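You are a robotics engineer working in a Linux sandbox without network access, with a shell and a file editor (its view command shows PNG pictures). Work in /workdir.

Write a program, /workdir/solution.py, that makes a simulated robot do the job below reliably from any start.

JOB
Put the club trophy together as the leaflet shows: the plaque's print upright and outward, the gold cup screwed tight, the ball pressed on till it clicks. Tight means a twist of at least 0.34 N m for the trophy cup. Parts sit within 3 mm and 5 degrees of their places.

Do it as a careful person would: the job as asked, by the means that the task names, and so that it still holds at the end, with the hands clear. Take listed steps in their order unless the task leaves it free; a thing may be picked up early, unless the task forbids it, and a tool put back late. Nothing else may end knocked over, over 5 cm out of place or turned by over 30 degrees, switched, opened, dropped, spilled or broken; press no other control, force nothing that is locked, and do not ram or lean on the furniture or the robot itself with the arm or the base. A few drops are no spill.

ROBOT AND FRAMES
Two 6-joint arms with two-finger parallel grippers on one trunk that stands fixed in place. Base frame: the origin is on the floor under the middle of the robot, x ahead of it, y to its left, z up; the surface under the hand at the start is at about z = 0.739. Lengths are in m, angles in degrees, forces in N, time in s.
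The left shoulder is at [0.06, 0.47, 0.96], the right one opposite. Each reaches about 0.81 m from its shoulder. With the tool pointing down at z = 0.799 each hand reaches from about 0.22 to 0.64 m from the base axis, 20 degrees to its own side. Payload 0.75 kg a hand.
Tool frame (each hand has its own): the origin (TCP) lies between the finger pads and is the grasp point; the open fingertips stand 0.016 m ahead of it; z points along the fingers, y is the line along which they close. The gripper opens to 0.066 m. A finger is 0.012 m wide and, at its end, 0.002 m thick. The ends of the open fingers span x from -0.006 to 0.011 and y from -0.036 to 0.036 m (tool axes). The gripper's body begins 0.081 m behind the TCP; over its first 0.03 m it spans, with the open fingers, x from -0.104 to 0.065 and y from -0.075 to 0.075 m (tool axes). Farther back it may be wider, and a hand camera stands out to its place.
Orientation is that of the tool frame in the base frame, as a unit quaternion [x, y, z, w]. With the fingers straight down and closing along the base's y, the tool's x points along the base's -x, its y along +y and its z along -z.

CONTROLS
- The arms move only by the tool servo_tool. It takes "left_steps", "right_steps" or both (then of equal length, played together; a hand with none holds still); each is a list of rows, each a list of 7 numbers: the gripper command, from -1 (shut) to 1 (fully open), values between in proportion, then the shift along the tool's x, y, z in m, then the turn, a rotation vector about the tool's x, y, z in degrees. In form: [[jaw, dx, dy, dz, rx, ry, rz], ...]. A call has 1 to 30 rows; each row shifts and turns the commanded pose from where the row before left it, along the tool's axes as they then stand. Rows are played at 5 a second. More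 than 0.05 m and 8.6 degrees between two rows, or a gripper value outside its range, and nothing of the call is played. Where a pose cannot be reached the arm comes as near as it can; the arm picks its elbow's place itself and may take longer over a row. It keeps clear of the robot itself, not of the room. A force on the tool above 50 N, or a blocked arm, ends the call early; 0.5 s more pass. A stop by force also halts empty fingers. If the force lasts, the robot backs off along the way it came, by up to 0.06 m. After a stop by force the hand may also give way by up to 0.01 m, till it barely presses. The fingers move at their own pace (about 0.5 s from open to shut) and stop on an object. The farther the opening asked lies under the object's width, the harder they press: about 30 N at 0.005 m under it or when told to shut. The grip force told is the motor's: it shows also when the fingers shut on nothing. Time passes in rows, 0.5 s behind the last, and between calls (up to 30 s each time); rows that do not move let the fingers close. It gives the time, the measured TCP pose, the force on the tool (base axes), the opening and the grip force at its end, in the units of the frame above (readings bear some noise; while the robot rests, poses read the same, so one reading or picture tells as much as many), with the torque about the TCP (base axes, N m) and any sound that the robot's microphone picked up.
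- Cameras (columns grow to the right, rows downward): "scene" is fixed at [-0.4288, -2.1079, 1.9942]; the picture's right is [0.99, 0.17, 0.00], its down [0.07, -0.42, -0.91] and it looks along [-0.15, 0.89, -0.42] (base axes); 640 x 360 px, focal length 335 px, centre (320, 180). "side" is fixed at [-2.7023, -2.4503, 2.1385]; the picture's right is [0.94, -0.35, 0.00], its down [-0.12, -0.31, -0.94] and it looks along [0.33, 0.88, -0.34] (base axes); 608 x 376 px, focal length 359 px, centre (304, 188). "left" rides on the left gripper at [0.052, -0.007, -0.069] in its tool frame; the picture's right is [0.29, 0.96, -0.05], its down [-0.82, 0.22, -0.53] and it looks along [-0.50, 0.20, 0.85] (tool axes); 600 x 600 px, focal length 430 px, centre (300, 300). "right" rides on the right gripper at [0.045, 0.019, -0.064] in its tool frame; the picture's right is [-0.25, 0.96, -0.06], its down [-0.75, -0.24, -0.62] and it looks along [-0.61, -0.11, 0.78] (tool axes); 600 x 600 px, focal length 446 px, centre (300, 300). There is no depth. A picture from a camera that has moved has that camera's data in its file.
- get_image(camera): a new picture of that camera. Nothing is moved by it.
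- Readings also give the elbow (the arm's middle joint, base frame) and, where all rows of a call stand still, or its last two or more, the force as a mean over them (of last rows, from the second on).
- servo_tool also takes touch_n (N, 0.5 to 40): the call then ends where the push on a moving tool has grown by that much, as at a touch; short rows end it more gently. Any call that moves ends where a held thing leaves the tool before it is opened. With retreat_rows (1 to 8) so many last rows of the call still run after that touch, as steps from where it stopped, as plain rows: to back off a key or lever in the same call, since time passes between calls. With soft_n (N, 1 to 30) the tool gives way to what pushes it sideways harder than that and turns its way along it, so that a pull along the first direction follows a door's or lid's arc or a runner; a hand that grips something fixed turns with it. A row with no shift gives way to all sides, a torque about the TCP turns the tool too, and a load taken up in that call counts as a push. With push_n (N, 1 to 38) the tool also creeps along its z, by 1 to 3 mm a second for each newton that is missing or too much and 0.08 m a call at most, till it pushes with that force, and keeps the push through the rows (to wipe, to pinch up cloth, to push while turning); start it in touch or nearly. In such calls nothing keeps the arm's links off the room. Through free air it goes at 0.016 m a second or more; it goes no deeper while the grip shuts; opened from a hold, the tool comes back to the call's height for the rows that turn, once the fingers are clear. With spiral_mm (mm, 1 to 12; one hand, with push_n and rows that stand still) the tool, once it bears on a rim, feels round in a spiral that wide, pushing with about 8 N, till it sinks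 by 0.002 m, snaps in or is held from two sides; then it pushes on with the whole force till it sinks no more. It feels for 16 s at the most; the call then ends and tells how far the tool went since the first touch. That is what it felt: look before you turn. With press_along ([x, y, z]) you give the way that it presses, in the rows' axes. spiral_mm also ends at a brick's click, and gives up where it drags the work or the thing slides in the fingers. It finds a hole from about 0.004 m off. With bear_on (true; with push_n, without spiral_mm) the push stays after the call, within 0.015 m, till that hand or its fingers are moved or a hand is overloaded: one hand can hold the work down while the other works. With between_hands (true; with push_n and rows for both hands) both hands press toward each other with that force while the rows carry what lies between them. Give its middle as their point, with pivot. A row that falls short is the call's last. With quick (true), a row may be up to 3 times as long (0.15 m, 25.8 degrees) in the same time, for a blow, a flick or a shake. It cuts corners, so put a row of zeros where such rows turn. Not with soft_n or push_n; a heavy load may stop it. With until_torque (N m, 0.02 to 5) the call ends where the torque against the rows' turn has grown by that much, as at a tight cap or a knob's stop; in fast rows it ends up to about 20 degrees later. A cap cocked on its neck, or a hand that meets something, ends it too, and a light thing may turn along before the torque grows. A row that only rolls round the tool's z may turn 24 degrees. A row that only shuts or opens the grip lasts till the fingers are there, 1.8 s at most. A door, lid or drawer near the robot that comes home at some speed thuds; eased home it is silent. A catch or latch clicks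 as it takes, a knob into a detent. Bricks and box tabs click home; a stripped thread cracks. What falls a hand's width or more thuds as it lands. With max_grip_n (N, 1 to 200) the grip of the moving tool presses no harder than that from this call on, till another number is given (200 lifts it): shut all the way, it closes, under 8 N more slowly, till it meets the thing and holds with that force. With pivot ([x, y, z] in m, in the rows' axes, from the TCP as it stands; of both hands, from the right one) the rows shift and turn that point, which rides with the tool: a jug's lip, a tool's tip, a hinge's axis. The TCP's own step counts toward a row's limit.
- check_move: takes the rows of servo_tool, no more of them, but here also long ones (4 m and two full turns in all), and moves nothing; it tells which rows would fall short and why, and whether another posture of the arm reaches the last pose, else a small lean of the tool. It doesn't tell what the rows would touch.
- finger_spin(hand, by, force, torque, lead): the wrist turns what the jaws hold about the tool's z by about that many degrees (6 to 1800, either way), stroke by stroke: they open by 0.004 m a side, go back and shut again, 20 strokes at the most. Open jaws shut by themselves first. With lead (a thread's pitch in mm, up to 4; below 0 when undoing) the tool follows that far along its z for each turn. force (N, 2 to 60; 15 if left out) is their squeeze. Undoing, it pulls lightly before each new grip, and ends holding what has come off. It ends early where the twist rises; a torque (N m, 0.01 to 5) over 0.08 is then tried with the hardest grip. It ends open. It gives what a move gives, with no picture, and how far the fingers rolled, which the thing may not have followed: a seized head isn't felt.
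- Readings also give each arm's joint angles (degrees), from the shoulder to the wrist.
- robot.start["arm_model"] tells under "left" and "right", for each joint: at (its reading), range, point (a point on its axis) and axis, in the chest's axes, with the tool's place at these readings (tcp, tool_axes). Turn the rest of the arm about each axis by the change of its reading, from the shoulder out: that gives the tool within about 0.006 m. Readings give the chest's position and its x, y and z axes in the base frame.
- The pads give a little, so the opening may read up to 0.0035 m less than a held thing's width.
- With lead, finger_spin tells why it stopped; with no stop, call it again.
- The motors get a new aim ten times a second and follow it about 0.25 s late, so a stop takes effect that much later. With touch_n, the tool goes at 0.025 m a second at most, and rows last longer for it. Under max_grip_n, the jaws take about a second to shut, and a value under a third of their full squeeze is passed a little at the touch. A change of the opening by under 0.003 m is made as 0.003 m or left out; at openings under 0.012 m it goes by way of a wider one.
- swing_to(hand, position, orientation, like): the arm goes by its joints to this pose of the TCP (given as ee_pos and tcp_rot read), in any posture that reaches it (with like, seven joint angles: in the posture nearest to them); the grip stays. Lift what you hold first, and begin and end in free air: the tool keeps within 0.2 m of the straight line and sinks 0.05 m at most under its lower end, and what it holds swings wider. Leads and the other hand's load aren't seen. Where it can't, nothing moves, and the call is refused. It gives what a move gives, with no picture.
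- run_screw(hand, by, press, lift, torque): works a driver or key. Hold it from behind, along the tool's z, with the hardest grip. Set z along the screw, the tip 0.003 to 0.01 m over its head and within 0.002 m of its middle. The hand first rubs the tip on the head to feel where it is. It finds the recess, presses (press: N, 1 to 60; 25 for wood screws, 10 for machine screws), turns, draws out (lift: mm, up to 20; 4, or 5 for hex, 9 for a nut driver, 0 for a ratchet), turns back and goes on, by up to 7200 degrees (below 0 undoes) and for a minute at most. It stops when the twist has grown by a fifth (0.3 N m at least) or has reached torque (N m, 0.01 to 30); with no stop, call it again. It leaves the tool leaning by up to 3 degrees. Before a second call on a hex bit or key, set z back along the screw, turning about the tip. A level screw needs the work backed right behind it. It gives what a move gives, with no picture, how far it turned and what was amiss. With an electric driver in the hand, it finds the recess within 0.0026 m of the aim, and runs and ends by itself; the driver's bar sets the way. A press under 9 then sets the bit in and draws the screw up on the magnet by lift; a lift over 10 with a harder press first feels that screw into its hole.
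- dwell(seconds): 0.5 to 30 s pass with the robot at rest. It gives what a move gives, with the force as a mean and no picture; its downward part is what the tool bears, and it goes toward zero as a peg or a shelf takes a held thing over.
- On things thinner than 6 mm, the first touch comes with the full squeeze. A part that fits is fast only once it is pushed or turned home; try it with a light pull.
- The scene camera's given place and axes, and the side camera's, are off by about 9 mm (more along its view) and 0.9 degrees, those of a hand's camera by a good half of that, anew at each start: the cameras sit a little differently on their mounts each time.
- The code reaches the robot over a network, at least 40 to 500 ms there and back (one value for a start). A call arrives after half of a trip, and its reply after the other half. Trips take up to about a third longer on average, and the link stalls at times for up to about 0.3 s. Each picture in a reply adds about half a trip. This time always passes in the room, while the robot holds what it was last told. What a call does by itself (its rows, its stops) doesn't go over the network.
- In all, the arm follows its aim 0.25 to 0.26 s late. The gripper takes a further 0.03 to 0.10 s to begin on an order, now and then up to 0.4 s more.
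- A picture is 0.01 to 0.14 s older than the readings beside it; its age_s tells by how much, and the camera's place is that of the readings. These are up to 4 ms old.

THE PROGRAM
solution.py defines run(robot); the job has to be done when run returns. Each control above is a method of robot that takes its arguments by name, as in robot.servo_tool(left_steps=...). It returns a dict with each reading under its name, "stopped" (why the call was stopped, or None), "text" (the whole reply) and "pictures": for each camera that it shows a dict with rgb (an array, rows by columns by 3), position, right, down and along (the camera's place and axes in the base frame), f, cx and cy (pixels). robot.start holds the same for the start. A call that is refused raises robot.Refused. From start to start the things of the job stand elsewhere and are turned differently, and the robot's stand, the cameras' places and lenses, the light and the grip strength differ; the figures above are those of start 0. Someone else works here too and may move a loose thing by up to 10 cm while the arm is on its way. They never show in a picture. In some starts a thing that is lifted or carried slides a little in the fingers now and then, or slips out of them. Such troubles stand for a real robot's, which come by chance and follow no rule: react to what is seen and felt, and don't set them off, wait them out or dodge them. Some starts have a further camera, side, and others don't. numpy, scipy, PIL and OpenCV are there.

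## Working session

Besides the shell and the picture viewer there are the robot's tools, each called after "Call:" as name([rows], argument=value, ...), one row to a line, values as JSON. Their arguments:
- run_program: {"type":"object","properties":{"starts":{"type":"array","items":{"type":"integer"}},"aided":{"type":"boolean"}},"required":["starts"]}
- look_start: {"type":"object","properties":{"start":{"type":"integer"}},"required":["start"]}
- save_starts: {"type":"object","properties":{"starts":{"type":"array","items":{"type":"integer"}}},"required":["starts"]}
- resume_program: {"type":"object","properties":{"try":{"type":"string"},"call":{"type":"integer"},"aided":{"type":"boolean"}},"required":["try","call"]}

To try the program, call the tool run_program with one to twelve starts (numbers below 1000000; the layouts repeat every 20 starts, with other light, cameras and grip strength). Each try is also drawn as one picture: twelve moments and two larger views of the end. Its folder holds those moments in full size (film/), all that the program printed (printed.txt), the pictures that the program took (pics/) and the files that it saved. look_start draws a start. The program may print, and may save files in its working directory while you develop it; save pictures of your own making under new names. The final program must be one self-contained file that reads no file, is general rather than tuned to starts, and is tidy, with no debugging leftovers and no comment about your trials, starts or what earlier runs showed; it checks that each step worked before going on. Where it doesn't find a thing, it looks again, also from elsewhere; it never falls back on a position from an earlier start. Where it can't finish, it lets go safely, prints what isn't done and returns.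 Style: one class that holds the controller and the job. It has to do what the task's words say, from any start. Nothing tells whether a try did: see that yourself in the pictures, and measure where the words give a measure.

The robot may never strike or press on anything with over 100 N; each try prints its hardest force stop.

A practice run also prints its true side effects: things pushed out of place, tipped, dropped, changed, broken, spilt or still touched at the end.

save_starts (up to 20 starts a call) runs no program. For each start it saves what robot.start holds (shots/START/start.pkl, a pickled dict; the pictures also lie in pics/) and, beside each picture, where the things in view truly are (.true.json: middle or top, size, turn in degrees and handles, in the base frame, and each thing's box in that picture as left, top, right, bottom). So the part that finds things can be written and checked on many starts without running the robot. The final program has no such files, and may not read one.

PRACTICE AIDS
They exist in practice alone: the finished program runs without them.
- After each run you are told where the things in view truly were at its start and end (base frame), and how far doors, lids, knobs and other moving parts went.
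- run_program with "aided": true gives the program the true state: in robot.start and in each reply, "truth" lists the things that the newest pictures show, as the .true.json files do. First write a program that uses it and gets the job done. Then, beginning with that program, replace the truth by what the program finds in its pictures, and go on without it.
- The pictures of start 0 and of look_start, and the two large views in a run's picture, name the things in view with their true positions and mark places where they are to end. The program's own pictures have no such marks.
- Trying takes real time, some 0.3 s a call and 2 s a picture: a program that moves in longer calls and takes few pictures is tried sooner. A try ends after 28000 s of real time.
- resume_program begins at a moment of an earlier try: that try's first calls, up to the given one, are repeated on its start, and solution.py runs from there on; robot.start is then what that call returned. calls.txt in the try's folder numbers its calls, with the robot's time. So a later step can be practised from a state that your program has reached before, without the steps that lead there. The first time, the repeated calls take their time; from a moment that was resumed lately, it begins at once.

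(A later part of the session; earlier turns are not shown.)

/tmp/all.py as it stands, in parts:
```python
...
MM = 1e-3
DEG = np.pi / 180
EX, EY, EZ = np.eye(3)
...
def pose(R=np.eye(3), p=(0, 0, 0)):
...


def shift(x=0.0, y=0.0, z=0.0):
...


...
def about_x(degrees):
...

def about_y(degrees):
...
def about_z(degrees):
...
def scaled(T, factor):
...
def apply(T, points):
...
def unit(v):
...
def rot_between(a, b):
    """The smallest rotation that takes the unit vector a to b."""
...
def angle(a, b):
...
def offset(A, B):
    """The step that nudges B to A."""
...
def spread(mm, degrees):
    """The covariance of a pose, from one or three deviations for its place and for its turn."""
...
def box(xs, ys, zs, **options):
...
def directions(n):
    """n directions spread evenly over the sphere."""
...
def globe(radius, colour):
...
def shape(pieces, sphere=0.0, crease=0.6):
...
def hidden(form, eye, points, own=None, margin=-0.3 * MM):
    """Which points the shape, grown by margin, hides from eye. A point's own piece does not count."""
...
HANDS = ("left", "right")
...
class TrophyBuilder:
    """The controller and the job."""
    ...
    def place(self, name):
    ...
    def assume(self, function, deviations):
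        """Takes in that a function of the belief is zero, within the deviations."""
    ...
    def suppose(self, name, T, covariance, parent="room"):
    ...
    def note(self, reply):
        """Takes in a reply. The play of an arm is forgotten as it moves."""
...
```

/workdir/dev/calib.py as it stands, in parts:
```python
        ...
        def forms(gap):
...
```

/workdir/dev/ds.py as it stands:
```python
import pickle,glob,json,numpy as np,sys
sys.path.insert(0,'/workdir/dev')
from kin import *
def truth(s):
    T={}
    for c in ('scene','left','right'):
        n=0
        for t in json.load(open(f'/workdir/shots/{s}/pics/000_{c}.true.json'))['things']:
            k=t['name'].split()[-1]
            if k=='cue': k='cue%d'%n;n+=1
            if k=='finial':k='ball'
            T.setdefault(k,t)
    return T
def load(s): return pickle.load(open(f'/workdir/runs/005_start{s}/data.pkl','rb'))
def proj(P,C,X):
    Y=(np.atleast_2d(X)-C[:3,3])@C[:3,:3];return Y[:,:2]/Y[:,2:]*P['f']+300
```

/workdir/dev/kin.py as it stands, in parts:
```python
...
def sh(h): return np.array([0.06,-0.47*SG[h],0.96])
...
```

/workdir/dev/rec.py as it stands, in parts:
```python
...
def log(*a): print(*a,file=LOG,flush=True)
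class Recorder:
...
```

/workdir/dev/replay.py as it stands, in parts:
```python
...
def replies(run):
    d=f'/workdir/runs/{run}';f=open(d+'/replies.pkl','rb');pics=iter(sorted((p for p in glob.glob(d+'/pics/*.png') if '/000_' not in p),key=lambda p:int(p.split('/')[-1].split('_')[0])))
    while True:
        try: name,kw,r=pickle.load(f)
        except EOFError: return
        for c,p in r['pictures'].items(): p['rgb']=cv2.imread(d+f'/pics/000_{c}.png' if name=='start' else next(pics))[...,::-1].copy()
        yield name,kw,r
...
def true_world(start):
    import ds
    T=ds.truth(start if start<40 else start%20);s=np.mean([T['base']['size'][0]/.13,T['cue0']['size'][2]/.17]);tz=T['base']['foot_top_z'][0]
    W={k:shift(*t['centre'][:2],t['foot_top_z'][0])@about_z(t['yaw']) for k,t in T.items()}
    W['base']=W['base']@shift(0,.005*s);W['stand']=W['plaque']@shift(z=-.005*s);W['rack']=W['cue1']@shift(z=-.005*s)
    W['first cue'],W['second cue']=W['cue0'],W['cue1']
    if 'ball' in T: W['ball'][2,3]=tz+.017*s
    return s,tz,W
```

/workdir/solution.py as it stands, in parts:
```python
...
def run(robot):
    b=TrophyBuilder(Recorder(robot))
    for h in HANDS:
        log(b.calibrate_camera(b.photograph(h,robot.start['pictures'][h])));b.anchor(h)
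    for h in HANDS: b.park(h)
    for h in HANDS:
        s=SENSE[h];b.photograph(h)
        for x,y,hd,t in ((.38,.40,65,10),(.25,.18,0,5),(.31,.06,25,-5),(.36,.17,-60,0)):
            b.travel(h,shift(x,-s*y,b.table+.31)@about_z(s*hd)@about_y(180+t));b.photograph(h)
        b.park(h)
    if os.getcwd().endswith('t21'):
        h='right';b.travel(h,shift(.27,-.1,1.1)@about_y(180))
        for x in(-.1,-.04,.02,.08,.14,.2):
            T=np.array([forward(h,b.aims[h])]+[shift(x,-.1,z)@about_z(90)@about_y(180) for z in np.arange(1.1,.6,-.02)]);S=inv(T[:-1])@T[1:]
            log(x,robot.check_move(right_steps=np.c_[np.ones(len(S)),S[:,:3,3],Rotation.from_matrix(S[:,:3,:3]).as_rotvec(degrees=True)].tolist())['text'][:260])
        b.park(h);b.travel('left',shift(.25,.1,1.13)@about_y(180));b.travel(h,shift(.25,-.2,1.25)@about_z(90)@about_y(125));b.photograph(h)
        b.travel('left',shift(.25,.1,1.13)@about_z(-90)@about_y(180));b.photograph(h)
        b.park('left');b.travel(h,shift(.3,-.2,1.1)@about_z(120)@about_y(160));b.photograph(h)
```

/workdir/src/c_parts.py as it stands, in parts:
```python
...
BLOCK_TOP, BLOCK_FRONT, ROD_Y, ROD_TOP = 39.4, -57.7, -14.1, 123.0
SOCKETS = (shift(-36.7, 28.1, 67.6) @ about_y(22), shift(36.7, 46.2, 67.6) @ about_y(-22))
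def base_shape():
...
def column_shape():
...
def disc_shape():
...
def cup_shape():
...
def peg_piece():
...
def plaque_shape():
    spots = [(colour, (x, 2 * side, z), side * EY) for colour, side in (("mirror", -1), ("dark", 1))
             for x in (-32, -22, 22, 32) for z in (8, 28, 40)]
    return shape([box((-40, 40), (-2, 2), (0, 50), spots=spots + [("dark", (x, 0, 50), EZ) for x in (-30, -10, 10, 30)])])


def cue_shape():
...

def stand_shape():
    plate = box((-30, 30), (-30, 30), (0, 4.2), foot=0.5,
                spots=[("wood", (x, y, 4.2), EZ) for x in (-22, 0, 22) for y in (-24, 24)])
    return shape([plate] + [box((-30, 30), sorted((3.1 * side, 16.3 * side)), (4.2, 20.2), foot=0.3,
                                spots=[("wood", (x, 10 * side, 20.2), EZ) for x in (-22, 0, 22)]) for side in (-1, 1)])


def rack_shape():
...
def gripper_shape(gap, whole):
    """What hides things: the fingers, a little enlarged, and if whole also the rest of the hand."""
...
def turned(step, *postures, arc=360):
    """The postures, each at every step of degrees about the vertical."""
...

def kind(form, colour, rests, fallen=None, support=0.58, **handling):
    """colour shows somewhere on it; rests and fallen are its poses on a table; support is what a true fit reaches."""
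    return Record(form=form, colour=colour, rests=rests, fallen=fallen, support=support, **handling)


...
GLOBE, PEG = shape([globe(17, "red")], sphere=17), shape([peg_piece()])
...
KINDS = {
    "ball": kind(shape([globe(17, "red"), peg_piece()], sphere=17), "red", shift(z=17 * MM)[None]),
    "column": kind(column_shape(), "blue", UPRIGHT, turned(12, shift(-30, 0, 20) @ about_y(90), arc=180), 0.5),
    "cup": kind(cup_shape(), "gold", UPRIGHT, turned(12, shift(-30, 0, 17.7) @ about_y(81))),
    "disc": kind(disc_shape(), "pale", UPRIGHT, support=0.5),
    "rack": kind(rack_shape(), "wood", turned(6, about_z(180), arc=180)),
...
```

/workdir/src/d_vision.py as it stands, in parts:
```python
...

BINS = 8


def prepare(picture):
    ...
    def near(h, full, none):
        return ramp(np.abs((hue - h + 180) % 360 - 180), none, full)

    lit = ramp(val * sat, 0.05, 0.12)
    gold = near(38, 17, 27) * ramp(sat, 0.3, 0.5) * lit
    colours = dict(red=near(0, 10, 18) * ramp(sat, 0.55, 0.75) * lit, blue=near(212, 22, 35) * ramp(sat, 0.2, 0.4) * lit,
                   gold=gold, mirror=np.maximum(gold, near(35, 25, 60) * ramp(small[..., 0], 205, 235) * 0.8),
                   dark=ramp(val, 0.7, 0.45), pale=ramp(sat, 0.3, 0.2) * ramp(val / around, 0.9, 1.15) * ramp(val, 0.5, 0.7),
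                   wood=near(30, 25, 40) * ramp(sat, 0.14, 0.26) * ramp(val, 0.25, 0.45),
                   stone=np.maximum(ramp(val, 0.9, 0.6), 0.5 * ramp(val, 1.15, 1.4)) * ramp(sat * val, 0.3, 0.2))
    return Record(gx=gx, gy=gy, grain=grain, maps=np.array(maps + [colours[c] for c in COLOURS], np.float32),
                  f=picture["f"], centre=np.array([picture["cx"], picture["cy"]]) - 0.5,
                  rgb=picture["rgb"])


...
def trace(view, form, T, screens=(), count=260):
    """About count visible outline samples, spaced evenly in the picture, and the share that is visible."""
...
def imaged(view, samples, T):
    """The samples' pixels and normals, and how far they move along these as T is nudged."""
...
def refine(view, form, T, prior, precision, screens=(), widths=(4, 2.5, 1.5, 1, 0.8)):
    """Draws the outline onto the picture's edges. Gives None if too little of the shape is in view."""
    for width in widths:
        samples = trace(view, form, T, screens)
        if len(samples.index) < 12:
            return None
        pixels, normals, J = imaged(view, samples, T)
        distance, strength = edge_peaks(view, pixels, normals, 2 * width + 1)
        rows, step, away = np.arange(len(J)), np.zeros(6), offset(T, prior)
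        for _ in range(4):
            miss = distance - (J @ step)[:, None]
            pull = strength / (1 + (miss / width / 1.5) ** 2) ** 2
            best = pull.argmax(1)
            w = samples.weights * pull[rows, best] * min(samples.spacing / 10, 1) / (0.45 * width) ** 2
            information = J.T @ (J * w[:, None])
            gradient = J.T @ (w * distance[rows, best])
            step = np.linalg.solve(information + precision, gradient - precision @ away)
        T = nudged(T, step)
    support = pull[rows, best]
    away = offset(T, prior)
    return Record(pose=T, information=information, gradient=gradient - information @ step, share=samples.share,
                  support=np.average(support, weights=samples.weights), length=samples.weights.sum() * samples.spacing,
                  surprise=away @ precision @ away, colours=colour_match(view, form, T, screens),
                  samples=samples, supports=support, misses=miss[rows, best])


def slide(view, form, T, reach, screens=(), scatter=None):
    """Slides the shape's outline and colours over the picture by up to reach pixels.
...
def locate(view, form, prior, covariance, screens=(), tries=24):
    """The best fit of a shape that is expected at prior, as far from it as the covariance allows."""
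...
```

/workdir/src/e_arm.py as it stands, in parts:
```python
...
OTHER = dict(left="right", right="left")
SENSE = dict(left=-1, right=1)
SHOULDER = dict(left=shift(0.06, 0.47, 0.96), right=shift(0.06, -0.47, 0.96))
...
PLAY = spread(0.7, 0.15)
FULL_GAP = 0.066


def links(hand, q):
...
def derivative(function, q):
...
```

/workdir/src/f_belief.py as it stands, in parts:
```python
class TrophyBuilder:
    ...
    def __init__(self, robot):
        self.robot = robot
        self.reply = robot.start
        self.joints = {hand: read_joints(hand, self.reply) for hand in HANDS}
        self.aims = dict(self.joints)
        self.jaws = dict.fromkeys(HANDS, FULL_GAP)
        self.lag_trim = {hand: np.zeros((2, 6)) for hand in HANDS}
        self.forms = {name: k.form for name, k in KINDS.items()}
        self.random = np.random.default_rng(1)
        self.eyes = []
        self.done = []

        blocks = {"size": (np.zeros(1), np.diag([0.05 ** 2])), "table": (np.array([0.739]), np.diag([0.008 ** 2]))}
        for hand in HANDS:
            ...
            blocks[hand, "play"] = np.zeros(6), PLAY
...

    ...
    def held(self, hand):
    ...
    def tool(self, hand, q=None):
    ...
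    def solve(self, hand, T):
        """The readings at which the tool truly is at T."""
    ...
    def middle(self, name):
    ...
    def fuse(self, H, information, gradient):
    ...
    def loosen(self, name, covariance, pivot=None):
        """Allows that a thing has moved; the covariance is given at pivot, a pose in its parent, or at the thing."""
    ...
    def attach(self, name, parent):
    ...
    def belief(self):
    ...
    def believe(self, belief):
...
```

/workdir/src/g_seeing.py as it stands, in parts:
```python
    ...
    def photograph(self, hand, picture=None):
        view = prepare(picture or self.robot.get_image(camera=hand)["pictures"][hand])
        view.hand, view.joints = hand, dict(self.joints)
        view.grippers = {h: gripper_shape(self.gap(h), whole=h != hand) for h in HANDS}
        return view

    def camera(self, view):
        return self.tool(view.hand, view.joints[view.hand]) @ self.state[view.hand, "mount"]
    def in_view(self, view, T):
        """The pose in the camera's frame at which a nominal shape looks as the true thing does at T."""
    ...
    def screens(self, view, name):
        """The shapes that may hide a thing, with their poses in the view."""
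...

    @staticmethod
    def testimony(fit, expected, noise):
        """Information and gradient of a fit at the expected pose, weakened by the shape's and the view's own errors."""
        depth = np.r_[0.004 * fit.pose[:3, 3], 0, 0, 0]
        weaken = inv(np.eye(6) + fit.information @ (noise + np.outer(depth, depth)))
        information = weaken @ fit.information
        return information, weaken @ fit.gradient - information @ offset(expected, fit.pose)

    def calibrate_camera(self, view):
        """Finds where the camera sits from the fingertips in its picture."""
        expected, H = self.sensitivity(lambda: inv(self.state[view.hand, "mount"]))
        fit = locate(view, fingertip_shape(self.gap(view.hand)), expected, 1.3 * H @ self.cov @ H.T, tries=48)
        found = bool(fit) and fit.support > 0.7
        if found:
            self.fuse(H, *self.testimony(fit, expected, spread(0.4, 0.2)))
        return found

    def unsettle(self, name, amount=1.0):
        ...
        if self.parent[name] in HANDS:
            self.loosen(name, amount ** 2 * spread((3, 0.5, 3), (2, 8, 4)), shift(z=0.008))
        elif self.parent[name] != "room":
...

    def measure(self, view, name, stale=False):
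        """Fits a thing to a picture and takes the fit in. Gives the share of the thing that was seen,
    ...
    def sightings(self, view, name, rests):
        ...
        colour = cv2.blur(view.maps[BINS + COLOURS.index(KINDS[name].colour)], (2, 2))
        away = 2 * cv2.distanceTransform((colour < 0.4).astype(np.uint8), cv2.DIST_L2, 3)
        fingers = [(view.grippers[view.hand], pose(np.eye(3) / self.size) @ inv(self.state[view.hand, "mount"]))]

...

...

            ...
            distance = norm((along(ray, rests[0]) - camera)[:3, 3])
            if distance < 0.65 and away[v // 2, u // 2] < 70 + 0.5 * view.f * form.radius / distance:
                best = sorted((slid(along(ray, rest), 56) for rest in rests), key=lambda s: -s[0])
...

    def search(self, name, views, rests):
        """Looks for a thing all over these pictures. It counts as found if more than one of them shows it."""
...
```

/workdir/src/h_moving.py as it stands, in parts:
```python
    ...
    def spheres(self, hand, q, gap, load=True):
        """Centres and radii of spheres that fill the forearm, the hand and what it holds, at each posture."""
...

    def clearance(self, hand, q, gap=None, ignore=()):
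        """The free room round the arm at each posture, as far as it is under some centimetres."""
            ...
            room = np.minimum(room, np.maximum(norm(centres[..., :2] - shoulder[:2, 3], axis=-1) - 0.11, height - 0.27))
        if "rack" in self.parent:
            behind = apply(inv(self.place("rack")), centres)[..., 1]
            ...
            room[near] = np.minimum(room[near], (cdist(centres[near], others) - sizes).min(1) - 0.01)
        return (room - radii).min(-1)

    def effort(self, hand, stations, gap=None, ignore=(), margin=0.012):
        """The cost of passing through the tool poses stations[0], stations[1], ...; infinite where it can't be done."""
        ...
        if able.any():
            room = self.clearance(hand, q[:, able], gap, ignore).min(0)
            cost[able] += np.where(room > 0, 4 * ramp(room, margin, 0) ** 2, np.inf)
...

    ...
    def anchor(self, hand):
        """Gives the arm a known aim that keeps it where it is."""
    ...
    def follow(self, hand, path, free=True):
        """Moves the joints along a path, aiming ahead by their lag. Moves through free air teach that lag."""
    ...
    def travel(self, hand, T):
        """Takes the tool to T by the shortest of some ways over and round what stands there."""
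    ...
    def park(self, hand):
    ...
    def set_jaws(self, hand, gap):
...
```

View /tmp/m.png

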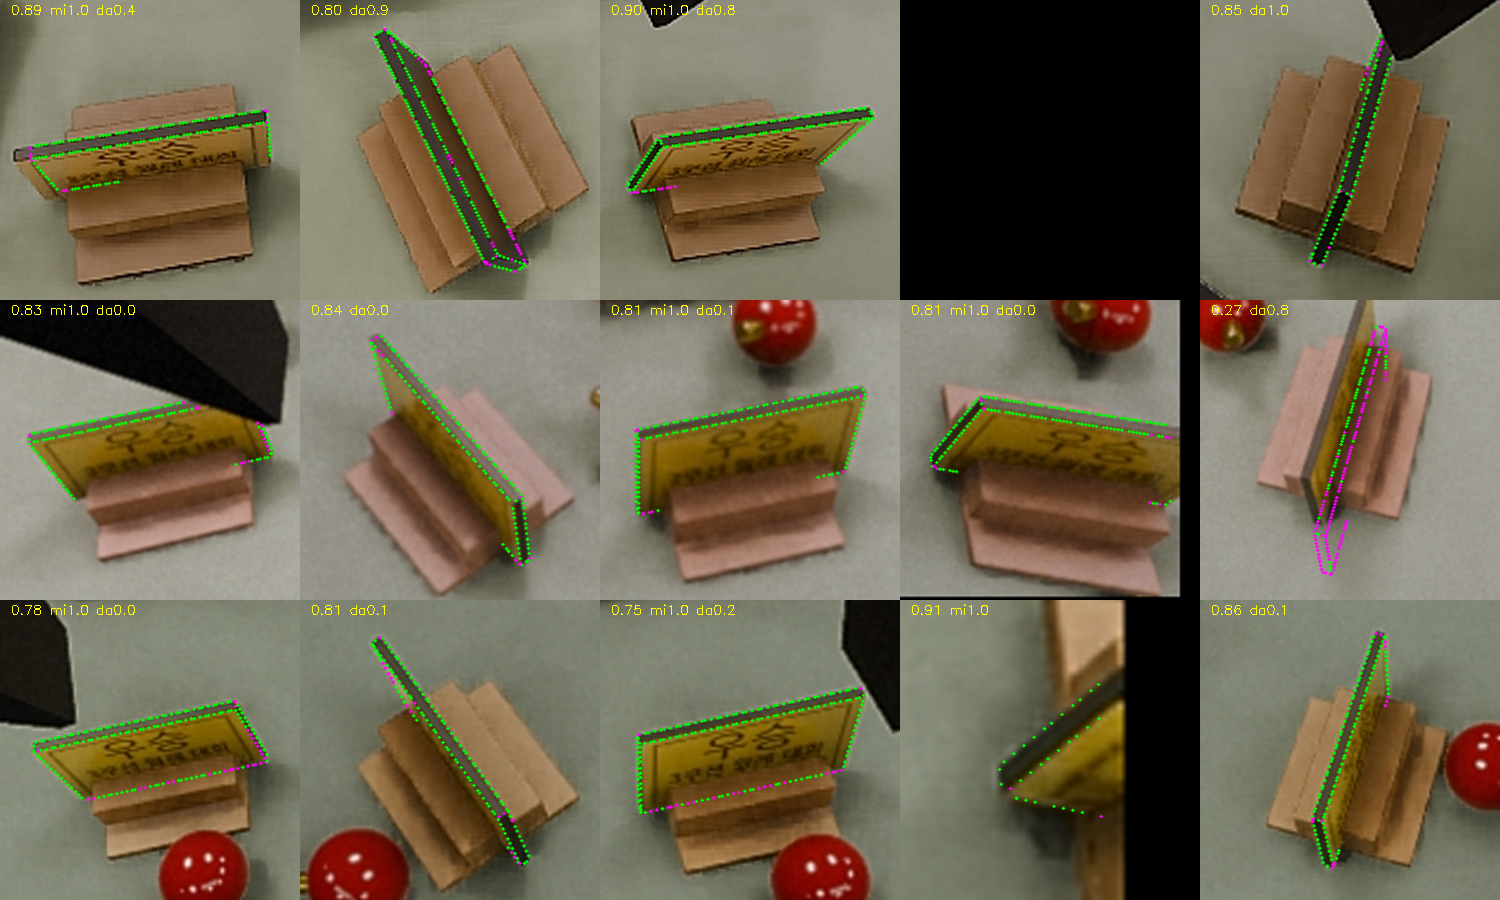

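```bash
cd /workdir && python - <<'E'
s=open('src/c_parts.py').read()
s=s.replace('spots=spots + [("dark", (x, 0, 50), EZ) for x in (-30, -10, 10, 30)])])','spots=spots)])')
open('src/c_parts.py','w').write(s)
s=open('src/g_seeing.py').read()
s=s.replace('away = 2 * cv2.distanceTransform((colour < 0.4).astype(np.uint8), cv2.DIST_L2, 3)','away = cv2.distanceTransform((colour < 0.4).astype(np.uint8), cv2.DIST_L2, 3)').replace('< 70 + 0.5 * view.f','< 35 + 0.25 * view.f')
s=s.replace("np.r_[0.004 * fit.pose","np.r_[DEPTH_ERROR * fit.pose")
open('src/g_seeing.py','w').write(s)
s=open('src/d_vision.py').read()
s=s.replace("BINS = 8\n","BINS = 8\nDEPTH_ERROR = 0.006\n")
open('src/d_vision.py','w').write(s)
E
cat > /tmp/b.py <<'E'
exec(open('/workdir/dev/replay.py').read())
import ds
DEPTH_ERROR=.1
out=[]
for st in map(int,sys.argv[2:]):
    s,tz,W=true_world(st);T=ds.truth(st)
    s=(T['base']['size'][0]+T['base']['size'][2]+T['cue0']['size'][2]+T['plaque']['size'][0])/(.13+.123+.17+.08)
    if st>20:
        R=replies(f'011_start{st}');r=next(R)[2];seq=[]
        for n,kw,q in R:
            if n=='get_image': seq.append((last,kw['camera'],q['pictures'][kw['camera']]))
            elif n!='check_move': last=q
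        seq=seq[:10]
    else:
        r=pickle.load(open(f'shots/{st}/start.pkl','rb'));seq=[(d['read'],d['hand'],d['pic']) for d in ds.load(st)]
    b=TrophyBuilder(Record(start=r));b.assume(lambda:np.r_[b.size-s,b.table-tz],[.001,.0004])
    for h in HANDS: b.calibrate_camera(b.photograph(h,r['pictures'][h]))
    for n in KINDS:
        if n in W: b.suppose(n,W[n],spread((6,6,.5) if n=='ball' else .6,.4))
    b.forms['ball']=GLOBE
    for rep in(0,1):
      for q,h,p in seq:
        b.note(q);v=b.photograph(h,p);sh={n:b.measure(v,n) for n in list(b.parent)}
        if rep:
          for n in sh:
            if sh[n]>.7:
                E=b.in_view(v,b.place(n));f=locate(v,b.forms[n],E,spread(10,.3),b.screens(v,n),6)
                out.append((st,h,n,norm(E[:3,3]),norm(E[:3,3])/norm(f.pose[:3,3])-1,f.support))
pickle.dump(out,open(sys.argv[1],'wb'))
E
(python /tmp/b.py /tmp/p1 21 23 25 26 27 28 0 1 2 & python /tmp/b.py /tmp/p2 30 31 35 36 38 39 3 6 14; wait)
cat > /tmp/c.py <<'E'
import pickle,numpy as np
O=pickle.load(open('/tmp/p1','rb'))+pickle.load(open('/tmp/p2','rb'));med={}
for n in sorted({o[2] for o in O}):
    t=''
    for a,b in((0,.17),(.17,.28),(.28,.38),(.38,1)):
        v=np.array([o[4] for o in O if o[2]==n and a<o[3]<b])*100
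        t+=' | %3d %5.2f ±%.2f'%(len(v),np.median(v),1.48*np.median(abs(v-np.median(v)))) if len(v) else ' |                '
    med[n]=np.median([o[4] for o in O if o[2]==n]);print('%10s'%n,t,np.round(np.percentile([o[5] for o in O if o[2]==n],[3,50]),2))
print([(s,h[0],round(100*float(np.median([o[4]-med[o[2]] for o in O if o[:2]==(s,h)])),1)) for s,h in sorted({o[:2] for o in O})])
E
python /tmp/c.py
```

```text
Traceback (most recent call last):
  File "/tmp/b.py", line 6, in <module>
    s,tz,W=true_world(st);T=ds.truth(st)
           ~~~~~~~~~~^^^^
  File "<string>", line 29, in true_world
KeyError: 'cue1'
Traceback (most recent call last):
  File "/tmp/c.py", line 2, in <module>
    O=pickle.load(open('/tmp/p1','rb'))+pickle.load(open('/tmp/p2','rb'));med={}
                                                    ~~~~^^^^^^^^^^^^^^^^
FileNotFoundError: [Errno 2] No such file or directory: '/tmp/p2'
```

```bash
cd /workdir && python - <<'E'
s=open('dev/replay.py').read()
s=s.replace("T=ds.truth(start if start<40 else start%20);","T=ds.truth(start if start<40 else start%20);U=ds.truth(start%20);T.update({k:U[k] for k in U if k[:3]=='cue' or k not in T});")
open('dev/replay.py','w').write(s)
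E
python /tmp/b.py /tmp/p2 30 31 35 36 38 39 3 6 14; python /tmp/c.py
```

```text
      ball  |   1 -0.11 ±0.00 |  24 -0.05 ±0.87 |  29 -1.51 ±0.65 |  67 -1.55 ±1.11 [0.76 0.88]
      base  |                 |  10 -0.65 ±0.26 |  49 -0.73 ±0.32 |  21 -0.63 ±0.28 [0.59 0.67]
    column  |   1 -0.86 ±0.00 |  22 -1.01 ±0.43 |  17 -1.41 ±1.02 |  58 -1.79 ±0.73 [0.55 0.67]
       cup  |                 |  20 -0.88 ±0.39 |  13 -1.13 ±0.33 |  46 -1.29 ±1.05 [0.63 0.79]
      disc  |                 |  20 -0.39 ±0.25 |  30 -0.72 ±0.32 |  62 -0.90 ±0.47 [0.61 0.76]
 first cue  |                 |   1 -0.39 ±0.00 |  37 -0.47 ±0.49 |  63 -0.45 ±0.50 [0.62 0.79]
    plaque  |                 |  23 -0.91 ±0.35 |  24 -1.17 ±0.59 |  62 -1.05 ±0.64 [0.66 0.85]
      rack  |                 |   3 -0.38 ±0.07 |  18 -0.21 ±0.34 |  88 -0.23 ±0.27 [0.71 0.85]
second cue  |                 |   3 -0.48 ±0.35 |  26 -0.51 ±0.37 |  70 -0.08 ±1.46 [0.66 0.78]
     stand  |                 |  13 -0.87 ±0.70 |  13 -0.66 ±0.33 |  31 -0.60 ±0.63 [0.55 0.67]
[(0, 'l', 0.1), (0, 'r', 0.1), (1, 'l', 0.0), (1, 'r', -0.0), (2, 'l', -0.4), (2, 'r', -0.6), (3, 'l', 0.1), (3, 'r', 0.5), (6, 'l', -0.1), (6, 'r', 0.3), (14, 'l', 0.1), (14, 'r', 0.1), (21, 'l', -0.4), (21, 'r', 0.1), (23, 'l', -0.3), (23, 'r', 0.6), (25, 'l', -0.5), (25, 'r', 0.4), (26, 'l', -0.5), (26, 'r', 0.3), (27, 'l', -0.5), (27, 'r', -0.0), (28, 'l', -0.5), (28, 'r', -0.1), (30, 'l', 0.1), (30, 'r', 0.0), (31, 'l', -0.4), (31, 'r', 0.0), (35, 'l', 0.2), (35, 'r', -0.0), (36, 'l', 0.0), (36, 'r', -0.0), (38, 'l', -0.2), (38, 'r', -0.1), (39, 'l', -0.9), (39, 'r', -0.2)]
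```

```bash
cd /workdir && python - <<'E'
def sub(f,a,b,n=1):
    s=open(f).read();assert a in s,(f,a);open(f,'w').write(s.replace(a,b) if n==0 else s.replace(a,b,n))
sub('src/d_vision.py','DEPTH_ERROR = 0.006\n','')
s=open('src/g_seeing.py').read();i=s.index('    @staticmethod\n    def testimony');j=s.index('    def calibrate_camera');s=s[:i]+s[j:]
s=s.replace('self.testimony(','testimony(');open('src/g_seeing.py','w').write(s)
sub('src/d_vision.py','samples=samples, supports=support,','middle=apply(T, form.middle), pixel=norm(apply(T, form.middle)) / view.f / form.half.mean(),\n                  samples=samples, supports=support,')
open('src/d_vision.py','a').write('''

def testimony(fit, expected, noise):
    """Information and gradient of a fit at the expected pose, weakened by noise. Blur makes outlines read
    a part of a pixel too small, so a thing is a little nearer than it looks."""
    sight = np.r_[fit.middle, 0, 0, 0]
    weaken = inv(np.eye(6) + fit.information @ (noise + np.outer(sight, sight) * (0.004 + 0.25 * fit.pixel) ** 2))
    information = weaken @ fit.information
    return information, weaken @ fit.gradient - information @ (offset(expected, fit.pose) + 0.3 * fit.pixel * sight)
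''')
s=open('src/h_moving.py').read()
i=s.index('    def clearance');j=s.index('        if "rack" in self.parent')
s=s[:i]+'''    def clearance(self, hand, q, gap=None, ignore=(), tips=1):
        """The free room round the arm at each posture, as far as it is under some centimetres.
        The room at the fingertips counts tips times."""
        gap = max(self.gap(hand), self.jaws[hand]) if gap is None else gap
        centres, radii = self.spheres(hand, q, gap, self.held(hand) not in ignore)
        height = centres[..., 2] - self.table
        room = np.minimum(height, np.maximum(centres[..., 0] - DECK_EDGE, centres[..., 2] - DECK_TOP))
        for shoulder in SHOULDER.values():
            away = centres - shoulder[:3, 3]
            room = np.minimum(room, np.maximum(norm(away[..., :2], axis=-1) - 0.09, away[..., 2] - 0.08))
'''+s[j:]
s=s.replace("return (room - radii).min(-1)","return ((room - radii) * np.where(radii < 6 * MM, tips, 1)).min(-1)")
s=s.replace("gap=None, ignore=(), margin=0.012):","gap=None, ignore=(), margin=0.012, tips=3):").replace("gap, ignore).min(0)","gap, ignore, tips).min(0)")
s+='''
    def settle(self, hand, T, tip, tolerance):
        """Corrects the arm until tip, a pose in the tool, is sideways within tolerance of where T puts it."""
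        scales = np.r_[tolerance, tolerance, 1.5 * MM, np.full(3, 1.2 * DEG)]

        def miss(q):
            return offset(inv(T @ tip) @ self.tool(hand, q) @ tip, pose()) / scales

        for attempt in range(10):
            error = miss(self.joints[hand])
            if max(norm(error[:2]), np.abs(error).max()) < 1 + 0.15 * attempt:
                return
            ease = np.radians([3, 2 if np.abs(error[2:]).max() > 0.8 else 0, 1.5, 1.5, 1.5, 3])
            J = derivative(miss, self.joints[hand]) * ease
            self.follow(hand, [self.joints[hand] - ease * np.linalg.solve(J.T @ J + np.eye(6), J.T @ error)])
'''
open('src/h_moving.py','w').write(s)
sub('src/e_arm.py','FULL_GAP = 0.066\n','FULL_GAP = 0.066\nDECK_EDGE, DECK_TOP = 0.187, 0.837\n')
sub('src/f_belief.py','        self.eyes = []\n','        self.calibrated = set()\n')
sub('src/g_seeing.py','''        found = bool(fit) and fit.support > 0.7
        if found:
            self.fuse(H, *testimony(fit, expected, spread(0.4, 0.2)))
        return found
''','''        if fit and fit.support > 0.7:
            self.fuse(H, *testimony(fit, expected, spread(0.4, 0.2)))
            self.calibrated.add(view.hand)
''')
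sub('src/g_seeing.py','''for h in HANDS}
        return view''','''for h in HANDS}
        if hand not in self.calibrated and self.gap(hand) > 0.06:
            self.calibrate_camera(view)
        return view''')
E
cat >> src/g_seeing.py <<'E'

    def vantage(self, hand, points, distances, elevations, ignore, earlier):
        """The cost and the tool pose of the best view of the points that differs from the earlier views."""
        focus, eye = points.mean(0), self.state[hand, "mount"][:3, 3]
        grid = np.array(list(itertools.product(range(0, 360, 20), elevations, distances)))
        cameras = shift(*focus) @ about_z(grid[:, 0]) @ about_y(90 + grid[:, 1]) @ shift(z=-grid[:, 2])
        tools = cameras[:, None] @ about_z(np.arange(0, 360, 30)) @ inv(pose(rot_between(EZ, unit(0.04 * EZ - eye)), eye))
        cost = self.effort(hand, [tools], margin=0.05, tips=1)
        cost += 0.15 * np.nan_to_num(norm(self.solve(hand, tools) - self.joints[hand], axis=-1))
        cost += (np.abs(grid[:, 1:] - grid[0, 1:]) @ (1 / 40, 6))[:, None]
        screens = [(self.forms[name], self.place(name) @ pose(self.size * np.eye(3)))
                   for name in self.parent if name not in ignore]
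        screens.append((gripper_shape(self.gap(OTHER[hand]), whole=True), self.tool(OTHER[hand])))
        for i in np.flatnonzero(np.isfinite(cost).any(1)):
            eye = cameras[i, :3, 3]
            cost[i] += 5 * np.any([hidden(form, apply(inv(T), eye), apply(inv(T), points)) for form, T in screens], 0).mean()
            cost[i] += sum(2 * (unit(self.camera(view)[:3, 3] - focus) @ unit(eye - focus)) ** 4 for view in earlier)
        best = np.unravel_index(cost.argmin(), cost.shape)
        return cost[best], tools[best]

    def go_and_see(self, hands, points, distances, elevations, ignore=(), earlier=()):
        """Takes the best placed of the hands to a good view of the points, and names it."""
        options = {hand: self.vantage(hand, points, distances, elevations, ignore, earlier) for hand in hands}
        hand = min(options, key=lambda h: options[h][0])
        if not np.isfinite(options[hand][0]):
            raise RuntimeError("no camera can get a view")
        self.travel(hand, options[hand][1])
        if self.jaws[hand] < FULL_GAP:
            self.set_jaws(hand, FULL_GAP)
        return hand

    def corners(self, name):
        corners = self.forms[name].corners
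        return apply(self.place(name), corners[::len(corners) // 30 + 1] * self.size)

    def inspect(self, name, earlier=(), elevations=(55, 40, 70, 85)):
        """Has a close look at a thing."""
        distances = 0.1 + 1.7 * self.forms[name].radius + np.array([0.02, 0.07, 0.13, 0.2])
        return self.look(self.go_and_see(HANDS, self.corners(name), distances, elevations, [name], earlier), name)

    def survey(self, jitter):
        """Pictures of the whole work place from above."""
        views = []
        for hand in HANDS:
            self.park(hand)
            self.set_jaws(hand, FULL_GAP)
        for hand in HANDS:
            views.append(self.photograph(hand))
            for x, y, heading, lean in STATIONS + jitter * self.random.uniform(-1, 1, STATIONS.shape) * (0.03, 0.05, 30, 10):
                T = shift(x, -SENSE[hand] * y, self.table + 0.31) @ about_z(SENSE[hand] * heading) @ about_y(180 + lean)
                if self.effort(hand, [T[None]], margin=0.03, tips=1) < 3:
                    self.travel(hand, T)
                    views.append(self.photograph(hand))
            self.park(hand)
        return views

    def confirm(self, name, views, T, covariance, parent="room"):
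        """Whether the pictures show a thing at about T in parent; if not, it stays unknown."""
        self.parent.pop(name, None)
        before = self.belief()
        self.suppose(name, T, covariance, parent)
        if sum(self.measure(view, name, stale=True) for view in views) < 0.9:
            self.believe(before)
        return name in self.parent

    def find_in_holder(self, name, views):
        holder, slots = HOLDERS[name]
        for slot in scaled(np.array(slots), MM * self.size) if holder in self.parent else ():
            taken = any(norm((self.place(other) - self.place(holder) @ slot)[:3, 3]) < 0.02
                        for other in HOLDERS if other in self.parent and other != name)
            if not taken and self.confirm(name, views, slot, spread((4, 4, 1), 2), holder):
                self.attach(name, "room")
                return True
        return False

    def identify(self, name, views):
        """Looks for a thing in the pictures: in its holder, standing on the table, or fallen over."""
        kind = KINDS[name]
        self.forms[name] = GLOBE if name == "ball" else kind.form
        return (name in HOLDERS and self.find_in_holder(name, views)
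                or any(self.search(name, views, rests) for rests in (kind.rests, kind.fallen) if rests is not None))

    def find(self, names, near=None):
        """Finds things, looking round the point near first, then over the whole table, from new places each time."""
        for attempt in range(0 if near is not None else 1, 4):
            if attempt:
                views = self.survey(jitter=attempt > 1)
            else:
                views, around = [], np.r_[near[:2], self.table + 0.02] + directions(20) * (0.09, 0.09, 0)
                for _ in range(3):
                    views.append(self.photograph(self.go_and_see(HANDS, around, (0.33, 0.4), (65, 55, 80), (), views)))
            for name in names:
                if name not in self.parent:
                    self.identify(name, views)
            if all(name in self.parent for name in names):
                return
        raise LookupError("can't find the " + " or the ".join(name for name in names if name not in self.parent))

    def find_peg(self):
        """Finds which way the ball's peg points."""
        ways = [rot_between(-EZ, way) for way in directions(260) if way[2] > -0.5]
        scores, views = np.zeros(len(ways)), []
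        while len(views) < 2 or scores.max() < 0.25:
            if len(views) == 5:
                raise RuntimeError("the ball's peg doesn't show")
            view = self.inspect("ball", views)
            self.require(view, "ball")
            views.append(view)
            screens = self.screens(view, "ball")
            for i, R in enumerate(ways):
                T = self.in_view(view, pose(R, self.place("ball")[:3, 3]))
                cover = screens + [(GLOBE, T)]
                scores[i] += trace(view, PEG, T, cover).share * (slide(view, PEG, T, 1, cover)[0] - 0.8)
        self.forms["ball"] = KINDS["ball"].form
        self.suppose("ball", pose(ways[scores.argmax()], self.place("ball")[:3, 3]), spread(2, 12))
        for view in views:
            self.measure(view, "ball", stale=view is not views[-1])

    def require(self, view, name):
        """Gives a thing up for lost if it should have shown in the view and didn't."""
        if view.seen[name] < -0.3:
            self.lose(name)

    def lose(self, name):
        self.last_seen[name] = self.middle(name)
        del self.parent[name]
        raise RuntimeError(f"the {name} isn't where it was")
E
python - <<'E'
def sub(f,a,b,n=1):
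    s=open(f).read();assert a in s,(f,a);open(f,'w').write(s.replace(a,b) if n==0 else s.replace(a,b,n))
import os;os.chdir('/workdir')
sub('src/f_belief.py','        self.done = []\n','        self.last_seen = {}\n        self.done = []\n')
s=open('src/c_parts.py').read();s=s[:s.index('def kind(')]+'''def kind(form, colour, rests=None, fallen=None, support=0.55, width=0, holds=(), tilt=0):
    """colour shows somewhere on the thing; rests and fallen are its poses on a table; a true fit reaches support.
    It is gripped across width at one of the holds (x and z on the thing, z on the fingers), the tool leaning
    from its axis by up to tilt."""
    return Record(form=form, colour=colour, rests=rests, fallen=fallen, support=support, width=width * MM,
                  holds=np.array(holds) * MM, tilt=tilt)


def seat(host, T, depth, tolerance, tip=0):
    """A part belongs at T in host. Its end at z = tip enters depth before that and must be aimed within tolerance."""
    return Record(host=host, pose=scaled(T, MM), depth=depth * MM, tolerance=tolerance * MM, tip=tip * MM)


UPRIGHT = pose()[None]
GLOBE, PEG = shape([globe(17, "red")], sphere=17), shape([peg_piece()])
CUE = kind(cue_shape(), "wood", None, turned(6, shift(-85, 0, 4.7) @ about_y(90.5)), 0.5,
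           width=7, holds=[(0, 152, 8), (0, 130, 8), (0, 108, 8)], tilt=90)
KINDS = {
    "ball": kind(shape([globe(17, "red"), peg_piece()], sphere=17), "red", shift(z=17 * MM)[None],
                 width=34, holds=[(0, 0, 8)], tilt=100),
    "column": kind(column_shape(), "blue", UPRIGHT, turned(12, shift(-30, 0, 20) @ about_y(90), arc=180), 0.46,
                   width=40, holds=[(0, 46, 7)], tilt=90),
    "cup": kind(cup_shape(), "gold", UPRIGHT, turned(12, shift(-30, 0, 17.7) @ about_y(81)),
                width=51, holds=[(0, 52, 8)], tilt=90),
    "disc": kind(disc_shape(), "pale", UPRIGHT, support=0.5, width=54, holds=[(0, 8, 11), (0, 10, 12)], tilt=50),
    "rack": kind(rack_shape(), "wood", turned(6, about_z(180), arc=180)),
    "base": kind(base_shape(), "gold", turned(8), support=0.48, width=6),
    "stand": kind(stand_shape(), "wood", turned(8, arc=180), support=0.5),
    "plaque": kind(plaque_shape(), "gold", None,
                   turned(8, shift(0, -25, 2) @ about_x(-90), shift(0, 25, 2) @ about_x(90), arc=180),
                   width=4, holds=[(0, 44, 10), (-28, 44, 10), (28, 44, 10)], tilt=60),
    "first cue": CUE,
    "second cue": CUE}
RACK_HOLES = "rack", [shift(x, 0, 5) for x in (-55, 0, 55)]
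HOLDERS = {"plaque": ("stand", [shift(z=4.5), shift(z=4.5) @ about_z(180)]), "first cue": RACK_HOLES, "second cue": RACK_HOLES}

# The steps of the leaflet, in its order.
SEATS = {
    "plaque": seat("base", shift(0, BLOCK_FRONT - 5, 5), 34.2, 0.4),
    "column": seat("base", shift(0, ROD_Y, BLOCK_TOP), 7.3, 1.0),
    "disc": seat("base", shift(0, ROD_Y, BLOCK_TOP + 60), 23.6, 0.7),
    "cup": seat("base", shift(0, ROD_Y, BLOCK_TOP + 72), 11.6, 0.6),
    "ball": seat("cup", shift(z=76.3), 11.9, 0.7, tip=-27.9),
    "first cue": seat("base", SOCKETS[0] @ shift(z=-25), 25, 0.7),
    "second cue": seat("base", SOCKETS[1] @ shift(z=-25), 25, 0.7)}

# The leaflet and other tall things stand behind the rack: the arms keep out of there (m).
BACKDROP, BACKDROP_HEIGHT = 0.085, 0.28

# Where the left hand surveys the table from (x, y, heading, lean); the right one mirrors it.
STATIONS = np.array([(0.38, 0.40, 65, 10), (0.25, 0.18, 0, 5), (0.31, 0.06, 25, -5), (0.36, 0.17, -60, 0)])
'''
s=s.replace('''def stand_shape():
    plate = box((-30, 30), (-30, 30), (0, 4.2), foot=0.5,
                spots=[("wood", (x, y, 4.2), EZ) for x in (-22, 0, 22) for y in (-24, 24)])
    return shape([plate] + [box((-30, 30), sorted((3.1 * side, 16.3 * side)), (4.2, 20.2), foot=0.3,
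                                spots=[("wood", (x, 10 * side, 20.2), EZ) for x in (-22, 0, 22)]) for side in (-1, 1)])
''','''def stand_shape(filled=False):
    pieces = [box((-30, 30), (-30, 30), (0, 4.2), foot=0.5,
                  spots=[("wood", (x, y, 4.2), EZ) for x in (-22, 0, 22) for y in (-24, 24)])]
    pieces += [box((-30, 30), sorted((3.1 * side, 16.3 * side)), (4.2, 20.2), foot=0.3,
                   spots=[("wood", (x, 10 * side, 20.2), EZ) for x in (-22, 0, 22)]) for side in (-1, 1)]
    return shape(pieces + [box((-40, 40), (-2, 2), (4.5, 54.5))] * filled)
''')
open('src/c_parts.py','w').write(s)
sub('src/g_seeing.py','''        self.forms[name] = GLOBE if name == "ball" else kind.form
        return (name in HOLDERS and self.find_in_holder(name, views)
                or any(self.search(name, views, rests) for rests in (kind.rests, kind.fallen) if rests is not None))
''','''        self.forms[name] = dict(ball=GLOBE, stand=stand_shape(filled=True)).get(name, kind.form)
        if not (name in HOLDERS and self.find_in_holder(name, views)):
            any(self.search(name, views, rests) for rests in (kind.rests, kind.fallen) if rests is not None)
        self.forms["stand"] = KINDS["stand"].form
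''')
sub('src/d_vision.py','wood=near(30, 25, 40)','wood=near(25, 28, 42)')
E
cat > src/i_handling.py <<'E'
    # ------------------------------------------------------------ handling parts

    def grips(self, name):
        """The ways to hold a part, as poses of the tool in the part's frame, and what each costs."""
        kind = KINDS[name]
        rows = itertools.product(enumerate(kind.holds), range(-kind.tilt, kind.tilt + 1, 10), (0, 180)[:1 + (name == "plaque")])
        grips = [(shift(x * self.size, 0, z * self.size) @ about_z(side) @ about_y(180 + tilt) @ shift(z=-pad),
                  0.2 * rank + (tilt / 55) ** 2) for (rank, (x, z, pad)), tilt, side in rows]
        return [np.array(column) for column in zip(*grips)]

    def opening(self, name):
        return min(KINDS[name].width * self.size + 0.016, FULL_GAP)

    def rise(self, name, seated):
        """How far a part has to be lifted to come free."""
        if not seated:
            return 0.04
        return self.size * ((ROD_TOP - BLOCK_TOP) * MM if name == "column" else SEATS[name].depth) + 0.022

    def handling(self, hand, name, T, grips, seated=False):
        """For each grip, the least cost of taking or leaving a part at T, and the tool's pose for it."""
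        spins = UPRIGHT if name == "plaque" else about_z(np.arange(0, 360, 10))
        tools = T @ spins[:, None] @ grips
        up = (T[:3, 2] if seated else EZ) * self.rise(name, seated)
        stations = [tools @ shift(z=-back) for back in (0, 0.025, 0.055)] + [shift(*up) @ tools]
        cost = self.effort(hand, stations, self.opening(name), (name, OTHER[hand]))
        return cost.min(0), tools[cost.argmin(0), np.arange(len(grips))]

    def goal(self, name):
        return self.place(SEATS[name].host) @ scaled(SEATS[name].pose, self.size)

    def transfer(self, name, start, end=None):
        """The best way for one hand to take a part from start to end, or to its seat."""
        grips, price = self.grips(name)
        options = []
        for hand in HANDS:
            cost, tools = self.handling(hand, name, start, grips)
            able = np.isfinite(cost)
            if able.any():
                there = self.goal(name) if end is None else end
                cost[able] += price[able] + self.handling(hand, name, there, grips[able], seated=end is None)[0]
            options.append(Record(cost=cost.min(), hand=hand, grip=inv(start) @ tools[cost.argmin()]))
        return min(options, key=lambda option: option.cost)

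    def grasped(self, hand, name):
        width = KINDS[name].width * self.size
        return max(width - 6 * MM, 0.35 * width) < self.gap(hand) < width + 4 * MM

    def pick(self, hand, name, grip):
        """Takes a part, looking at it again on the way, and lifts it free."""
        self.park(OTHER[hand])
        self.travel(hand, self.place(name) @ grip @ shift(z=-0.055))
        self.set_jaws(hand, max(self.opening(name), 0.04))
        self.require(self.look(hand, name), name)
        self.jaws[hand] = self.opening(name)
        self.glide(hand, self.place(name) @ grip @ shift(z=-0.025))
        self.require(self.look(hand, name), name)
        self.settle(hand, self.place(name) @ grip @ shift(z=-0.022), PADS, 1.5 * MM)
        self.glide(hand, self.place(name) @ grip @ shift(z=-0.001), 0.005)
        self.settle(hand, self.place(name) @ grip, PADS, 1.2 * MM)
        self.attach(name, hand)
        self.set_jaws(hand, 0)
        if not self.grasped(hand, name):
            self.lose(name)
        self.loosen(name, spread((1, 2, 1), (2, 3, 3)), PADS)
        hold = apply(grip, PADS[:3, 3]) * (name == "plaque", 0, 1)
        self.assume(lambda: apply(self.state[name], hold)[1:2], [0.4 * MM])
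        self.glide(hand, shift(z=self.rise(name, False)) @ self.tool(hand), 0.006, free=False)
        self.check_hold(hand, name)

    def check_hold(self, hand, name):
        if not self.grasped(hand, name):
            self.lose(name)
        self.unsettle(name, 0.3)
        return self.look(hand, name)

    def over(self, name, T, height):
        """The tool's pose that holds a part height above T, along T's axis; a round part keeps its spin."""
        here = self.place(name)
        R = T[:3, :3] if name == "plaque" else rot_between(here[:3, 2], T[:3, 2]) @ here[:3, :3]
        return pose(R, apply(T, height * EZ)) @ inv(self.state[name])

    def height(self, name):
        """How far a part is from its seat, along the seat's axis."""
        return (inv(self.goal(name)) @ self.place(name))[2, 3]

    def release(self, hand, name, parent):
        self.attach(name, parent)
        self.set_jaws(hand, self.opening(name))
        self.unsettle(name, 0.5)
        self.glide(hand, self.tool(hand) @ shift(z=-0.05), free=False)

    def watch(self, hand, name, earlier):
        """The free hand looks at a part and at the mouth of its seat from the side."""
        mouth = apply(self.goal(name), self.size * (SEATS[name].tip + SEATS[name].depth + 4 * MM) * EZ)
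        points = np.vstack([self.corners(name), mouth + directions(40) * (0.03, 0.03, 0)])
        self.go_and_see([OTHER[hand]], points, (0.19, 0.24, 0.3, 0.38), (28, 15, 42, 56), [name], earlier)
        return self.look(OTHER[hand], "base", *self.done, name)

    def insert(self, hand, name):
        """Brings the held part over its seat, lines it up by both cameras and lowers it as far as it goes."""
        seat, helper = SEATS[name], OTHER[hand]
        depth = seat.depth * self.size

        def lower(height, stride, free=False):
            self.glide(hand, self.over(name, self.goal(name), height), stride, free)

        def line_up(height):
            tip = self.state[name] @ shift(z=seat.tip * self.size)
            self.settle(hand, self.over(name, self.goal(name), height), tip, seat.tolerance)

        cost, tools = self.handling(hand, name, self.goal(name), inv(self.state[name])[None], seated=True)
        if not np.isfinite(cost[0]):
            raise RuntimeError(f"the {name} can't be fitted the way it is held")
        self.travel(hand, shift(*self.goal(name)[:3, 2] * self.rise(name, True)) @ tools[0])
        views = [self.check_hold(hand, name)]
        for _ in range(2):
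            views.append(self.watch(hand, name, views))
        for attempt in range(5):
            lower(depth + 7 * MM, 5 * MM, free=True)
            line_up(depth + 4 * MM)
            self.look(helper, seat.host, name)
            line_up(depth + 4 * MM)
            lower(depth - 6 * MM, 2 * MM)
            if self.height(name) > depth - 3 * MM:
                lower(depth - 9 * MM, 2 * MM)
            self.look(helper, seat.host, name)
            if self.height(name) < depth - 3 * MM:
                break
            lower(depth + 15 * MM, 5 * MM)
        else:
            raise RuntimeError(f"the {name} doesn't go in")
        for _ in range(6):
            before = self.height(name)
            lower(max(before - 14 * MM, -3 * MM), 3 * MM)
            if self.height(name) > before - 1 * MM:
                break
        self.look(helper, seat.host, name)
E
sed -i 's/^FULL_GAP = 0.066/FULL_GAP = 0.066\nPADS = shift(z=0.009)/' src/e_arm.py; sed -i 's/(2, 8, 4)), shift(z=0.008))/(2, 8, 4)), PADS)/' src/g_seeing.py
cat >> dev/rec.py <<'E'
def fmt(d): return '[%s | %s]'%(' '.join('%.1f'%x for x in d[:3]/MM),' '.join('%.1f'%x for x in d[3:]/DEG))
class Dev(TrophyBuilder):
    fits=[]
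    def rel(s,n):
        T=inv(s.goal(n))@s.place(n);d=offset(T,pose())
        if n!='plaque': d[3:]=np.cross(EZ,T[:3,2])
        d[:2]=apply(T,SEATS[n].tip*s.size*EZ)[:2]
        return fmt(d)
    def look(s,hand,*names):
        s.txt='';v=super().look(hand,*names);n=s.held('left') or s.held('right')
        log(s.robot.n,'look',hand,s.txt,(n+' '+s.rel(n)) if n in SEATS and SEATS[n].host in s.parent else '');return v
    def measure(s,view,name,stale=False):
        global LAST
        LAST=[];s.uns=0;a=s.in_view(view,s.place(name));r=super().measure(view,name,stale);b=s.in_view(view,s.place(name))
        if r and not stale:
            f=max([f for f in LAST if f],key=merit,default=None);m=s.forms[name].middle
            s.txt=getattr(s,'txt','')+' %s(%.1f s%.2f d%.1f%s)'%(name[:3],r,f.support if f else 0,norm(apply(a,m)-apply(b,m))/MM,'!'*(s.uns-1))
            if f: pickle.dump((s.robot.n,name,r,imaged(view,f.samples,f.pose)[0].astype('f4'),f.supports.astype('f2'),f.support,f.colours),FITS);FITS.flush()
        return r
    def unsettle(s,*a): s.uns=getattr(s,'uns',0)+1;return super().unsettle(*a)
    def settle(s,hand,T,tip,tol):
        n=s.robot.n;e=lambda:fmt(offset(inv(T@tip)@s.tool(hand)@tip,pose()));a=e();super().settle(hand,T,tip,tol)
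        if s.robot.n>n: log(s.robot.n,' settle',s.robot.n-n,a,'->',e())
    def glide(s,hand,T,*a,**k):
        super().glide(hand,T,*a,**k);n=s.held(hand)
        log(s.robot.n,' glide',fmt(offset(s.tool(hand),T)),'F',s.reply[hand+'_contact_force'],'gap %.1f'%(s.gap(hand)/MM),s.rel(n) if n in SEATS and SEATS[n].host in s.parent else '')
FITS=open('fits.pkl','wb');LAST=[];_locate=locate
def locate(*a,**k):
    f=_locate(*a,**k);LAST.append(f);return f
def _wrap(m):
    def f(s,*a,**k):
        log(s.robot.n,'==',m,*[x for x in a if isinstance(x,str)],'t %.0f cpu %.0f'%(s.reply['t'],time.process_time()),'size %.3f table %.4f'%(s.size,s.table),*(['tilt %.0f'%(angle(a[2][:3,2],-EZ)/DEG)] if m=='pick' else []))
        try: return getattr(TrophyBuilder,m)(s,*a,**k)
        except Exception as e: log(s.robot.n,'XX',m,repr(e));raise
    return f
for _m in 'find find_peg pick insert release put_down screw press drag hand_over read_print recover clear_away'.split():
    if hasattr(TrophyBuilder,_m): setattr(Dev,_m,_wrap(_m))
E
cat > /tmp/t.py <<'E'
def run(robot):
    b=Dev(Recorder(robot))
    for h in HANDS:
        b.photograph(h,robot.start['pictures'][h]);b.anchor(h)
    b.find(list(KINDS))
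    V=[]
    for i in range(2): V.append(b.inspect('base',V))
    for x in(-38,38):
        h=b.go_and_see(HANDS,apply(b.place('base'),np.array([[x,-62,42.]])*MM*b.size),(.14,.17),(80,70));b.look(h,'base')
    for h in HANDS: b.park(h)
    for n in ('plaque','column','disc','cup'):
        p=b.transfer(n,b.place(n));log(n,p.cost,p.hand)
        b.pick(p.hand,n,p.grip)
        try: b.insert(p.hand,n)
        except RuntimeError as e: log(e)
        if n=='cup': break
        b.release(p.hand,n,'base');b.look(OTHER[p.hand],'base',n);b.look(p.hand,'base',n);log('FINAL',n,b.rel(n));b.done.append(n)
        for h in HANDS: b.park(h)
    pickle.dump({k:v for k,v in b.__dict__.items() if k!='robot'},open('state.pkl','wb'))
E
python dev/build.py dev/rec.py /tmp/t.py
```

```text
1473 lines
```

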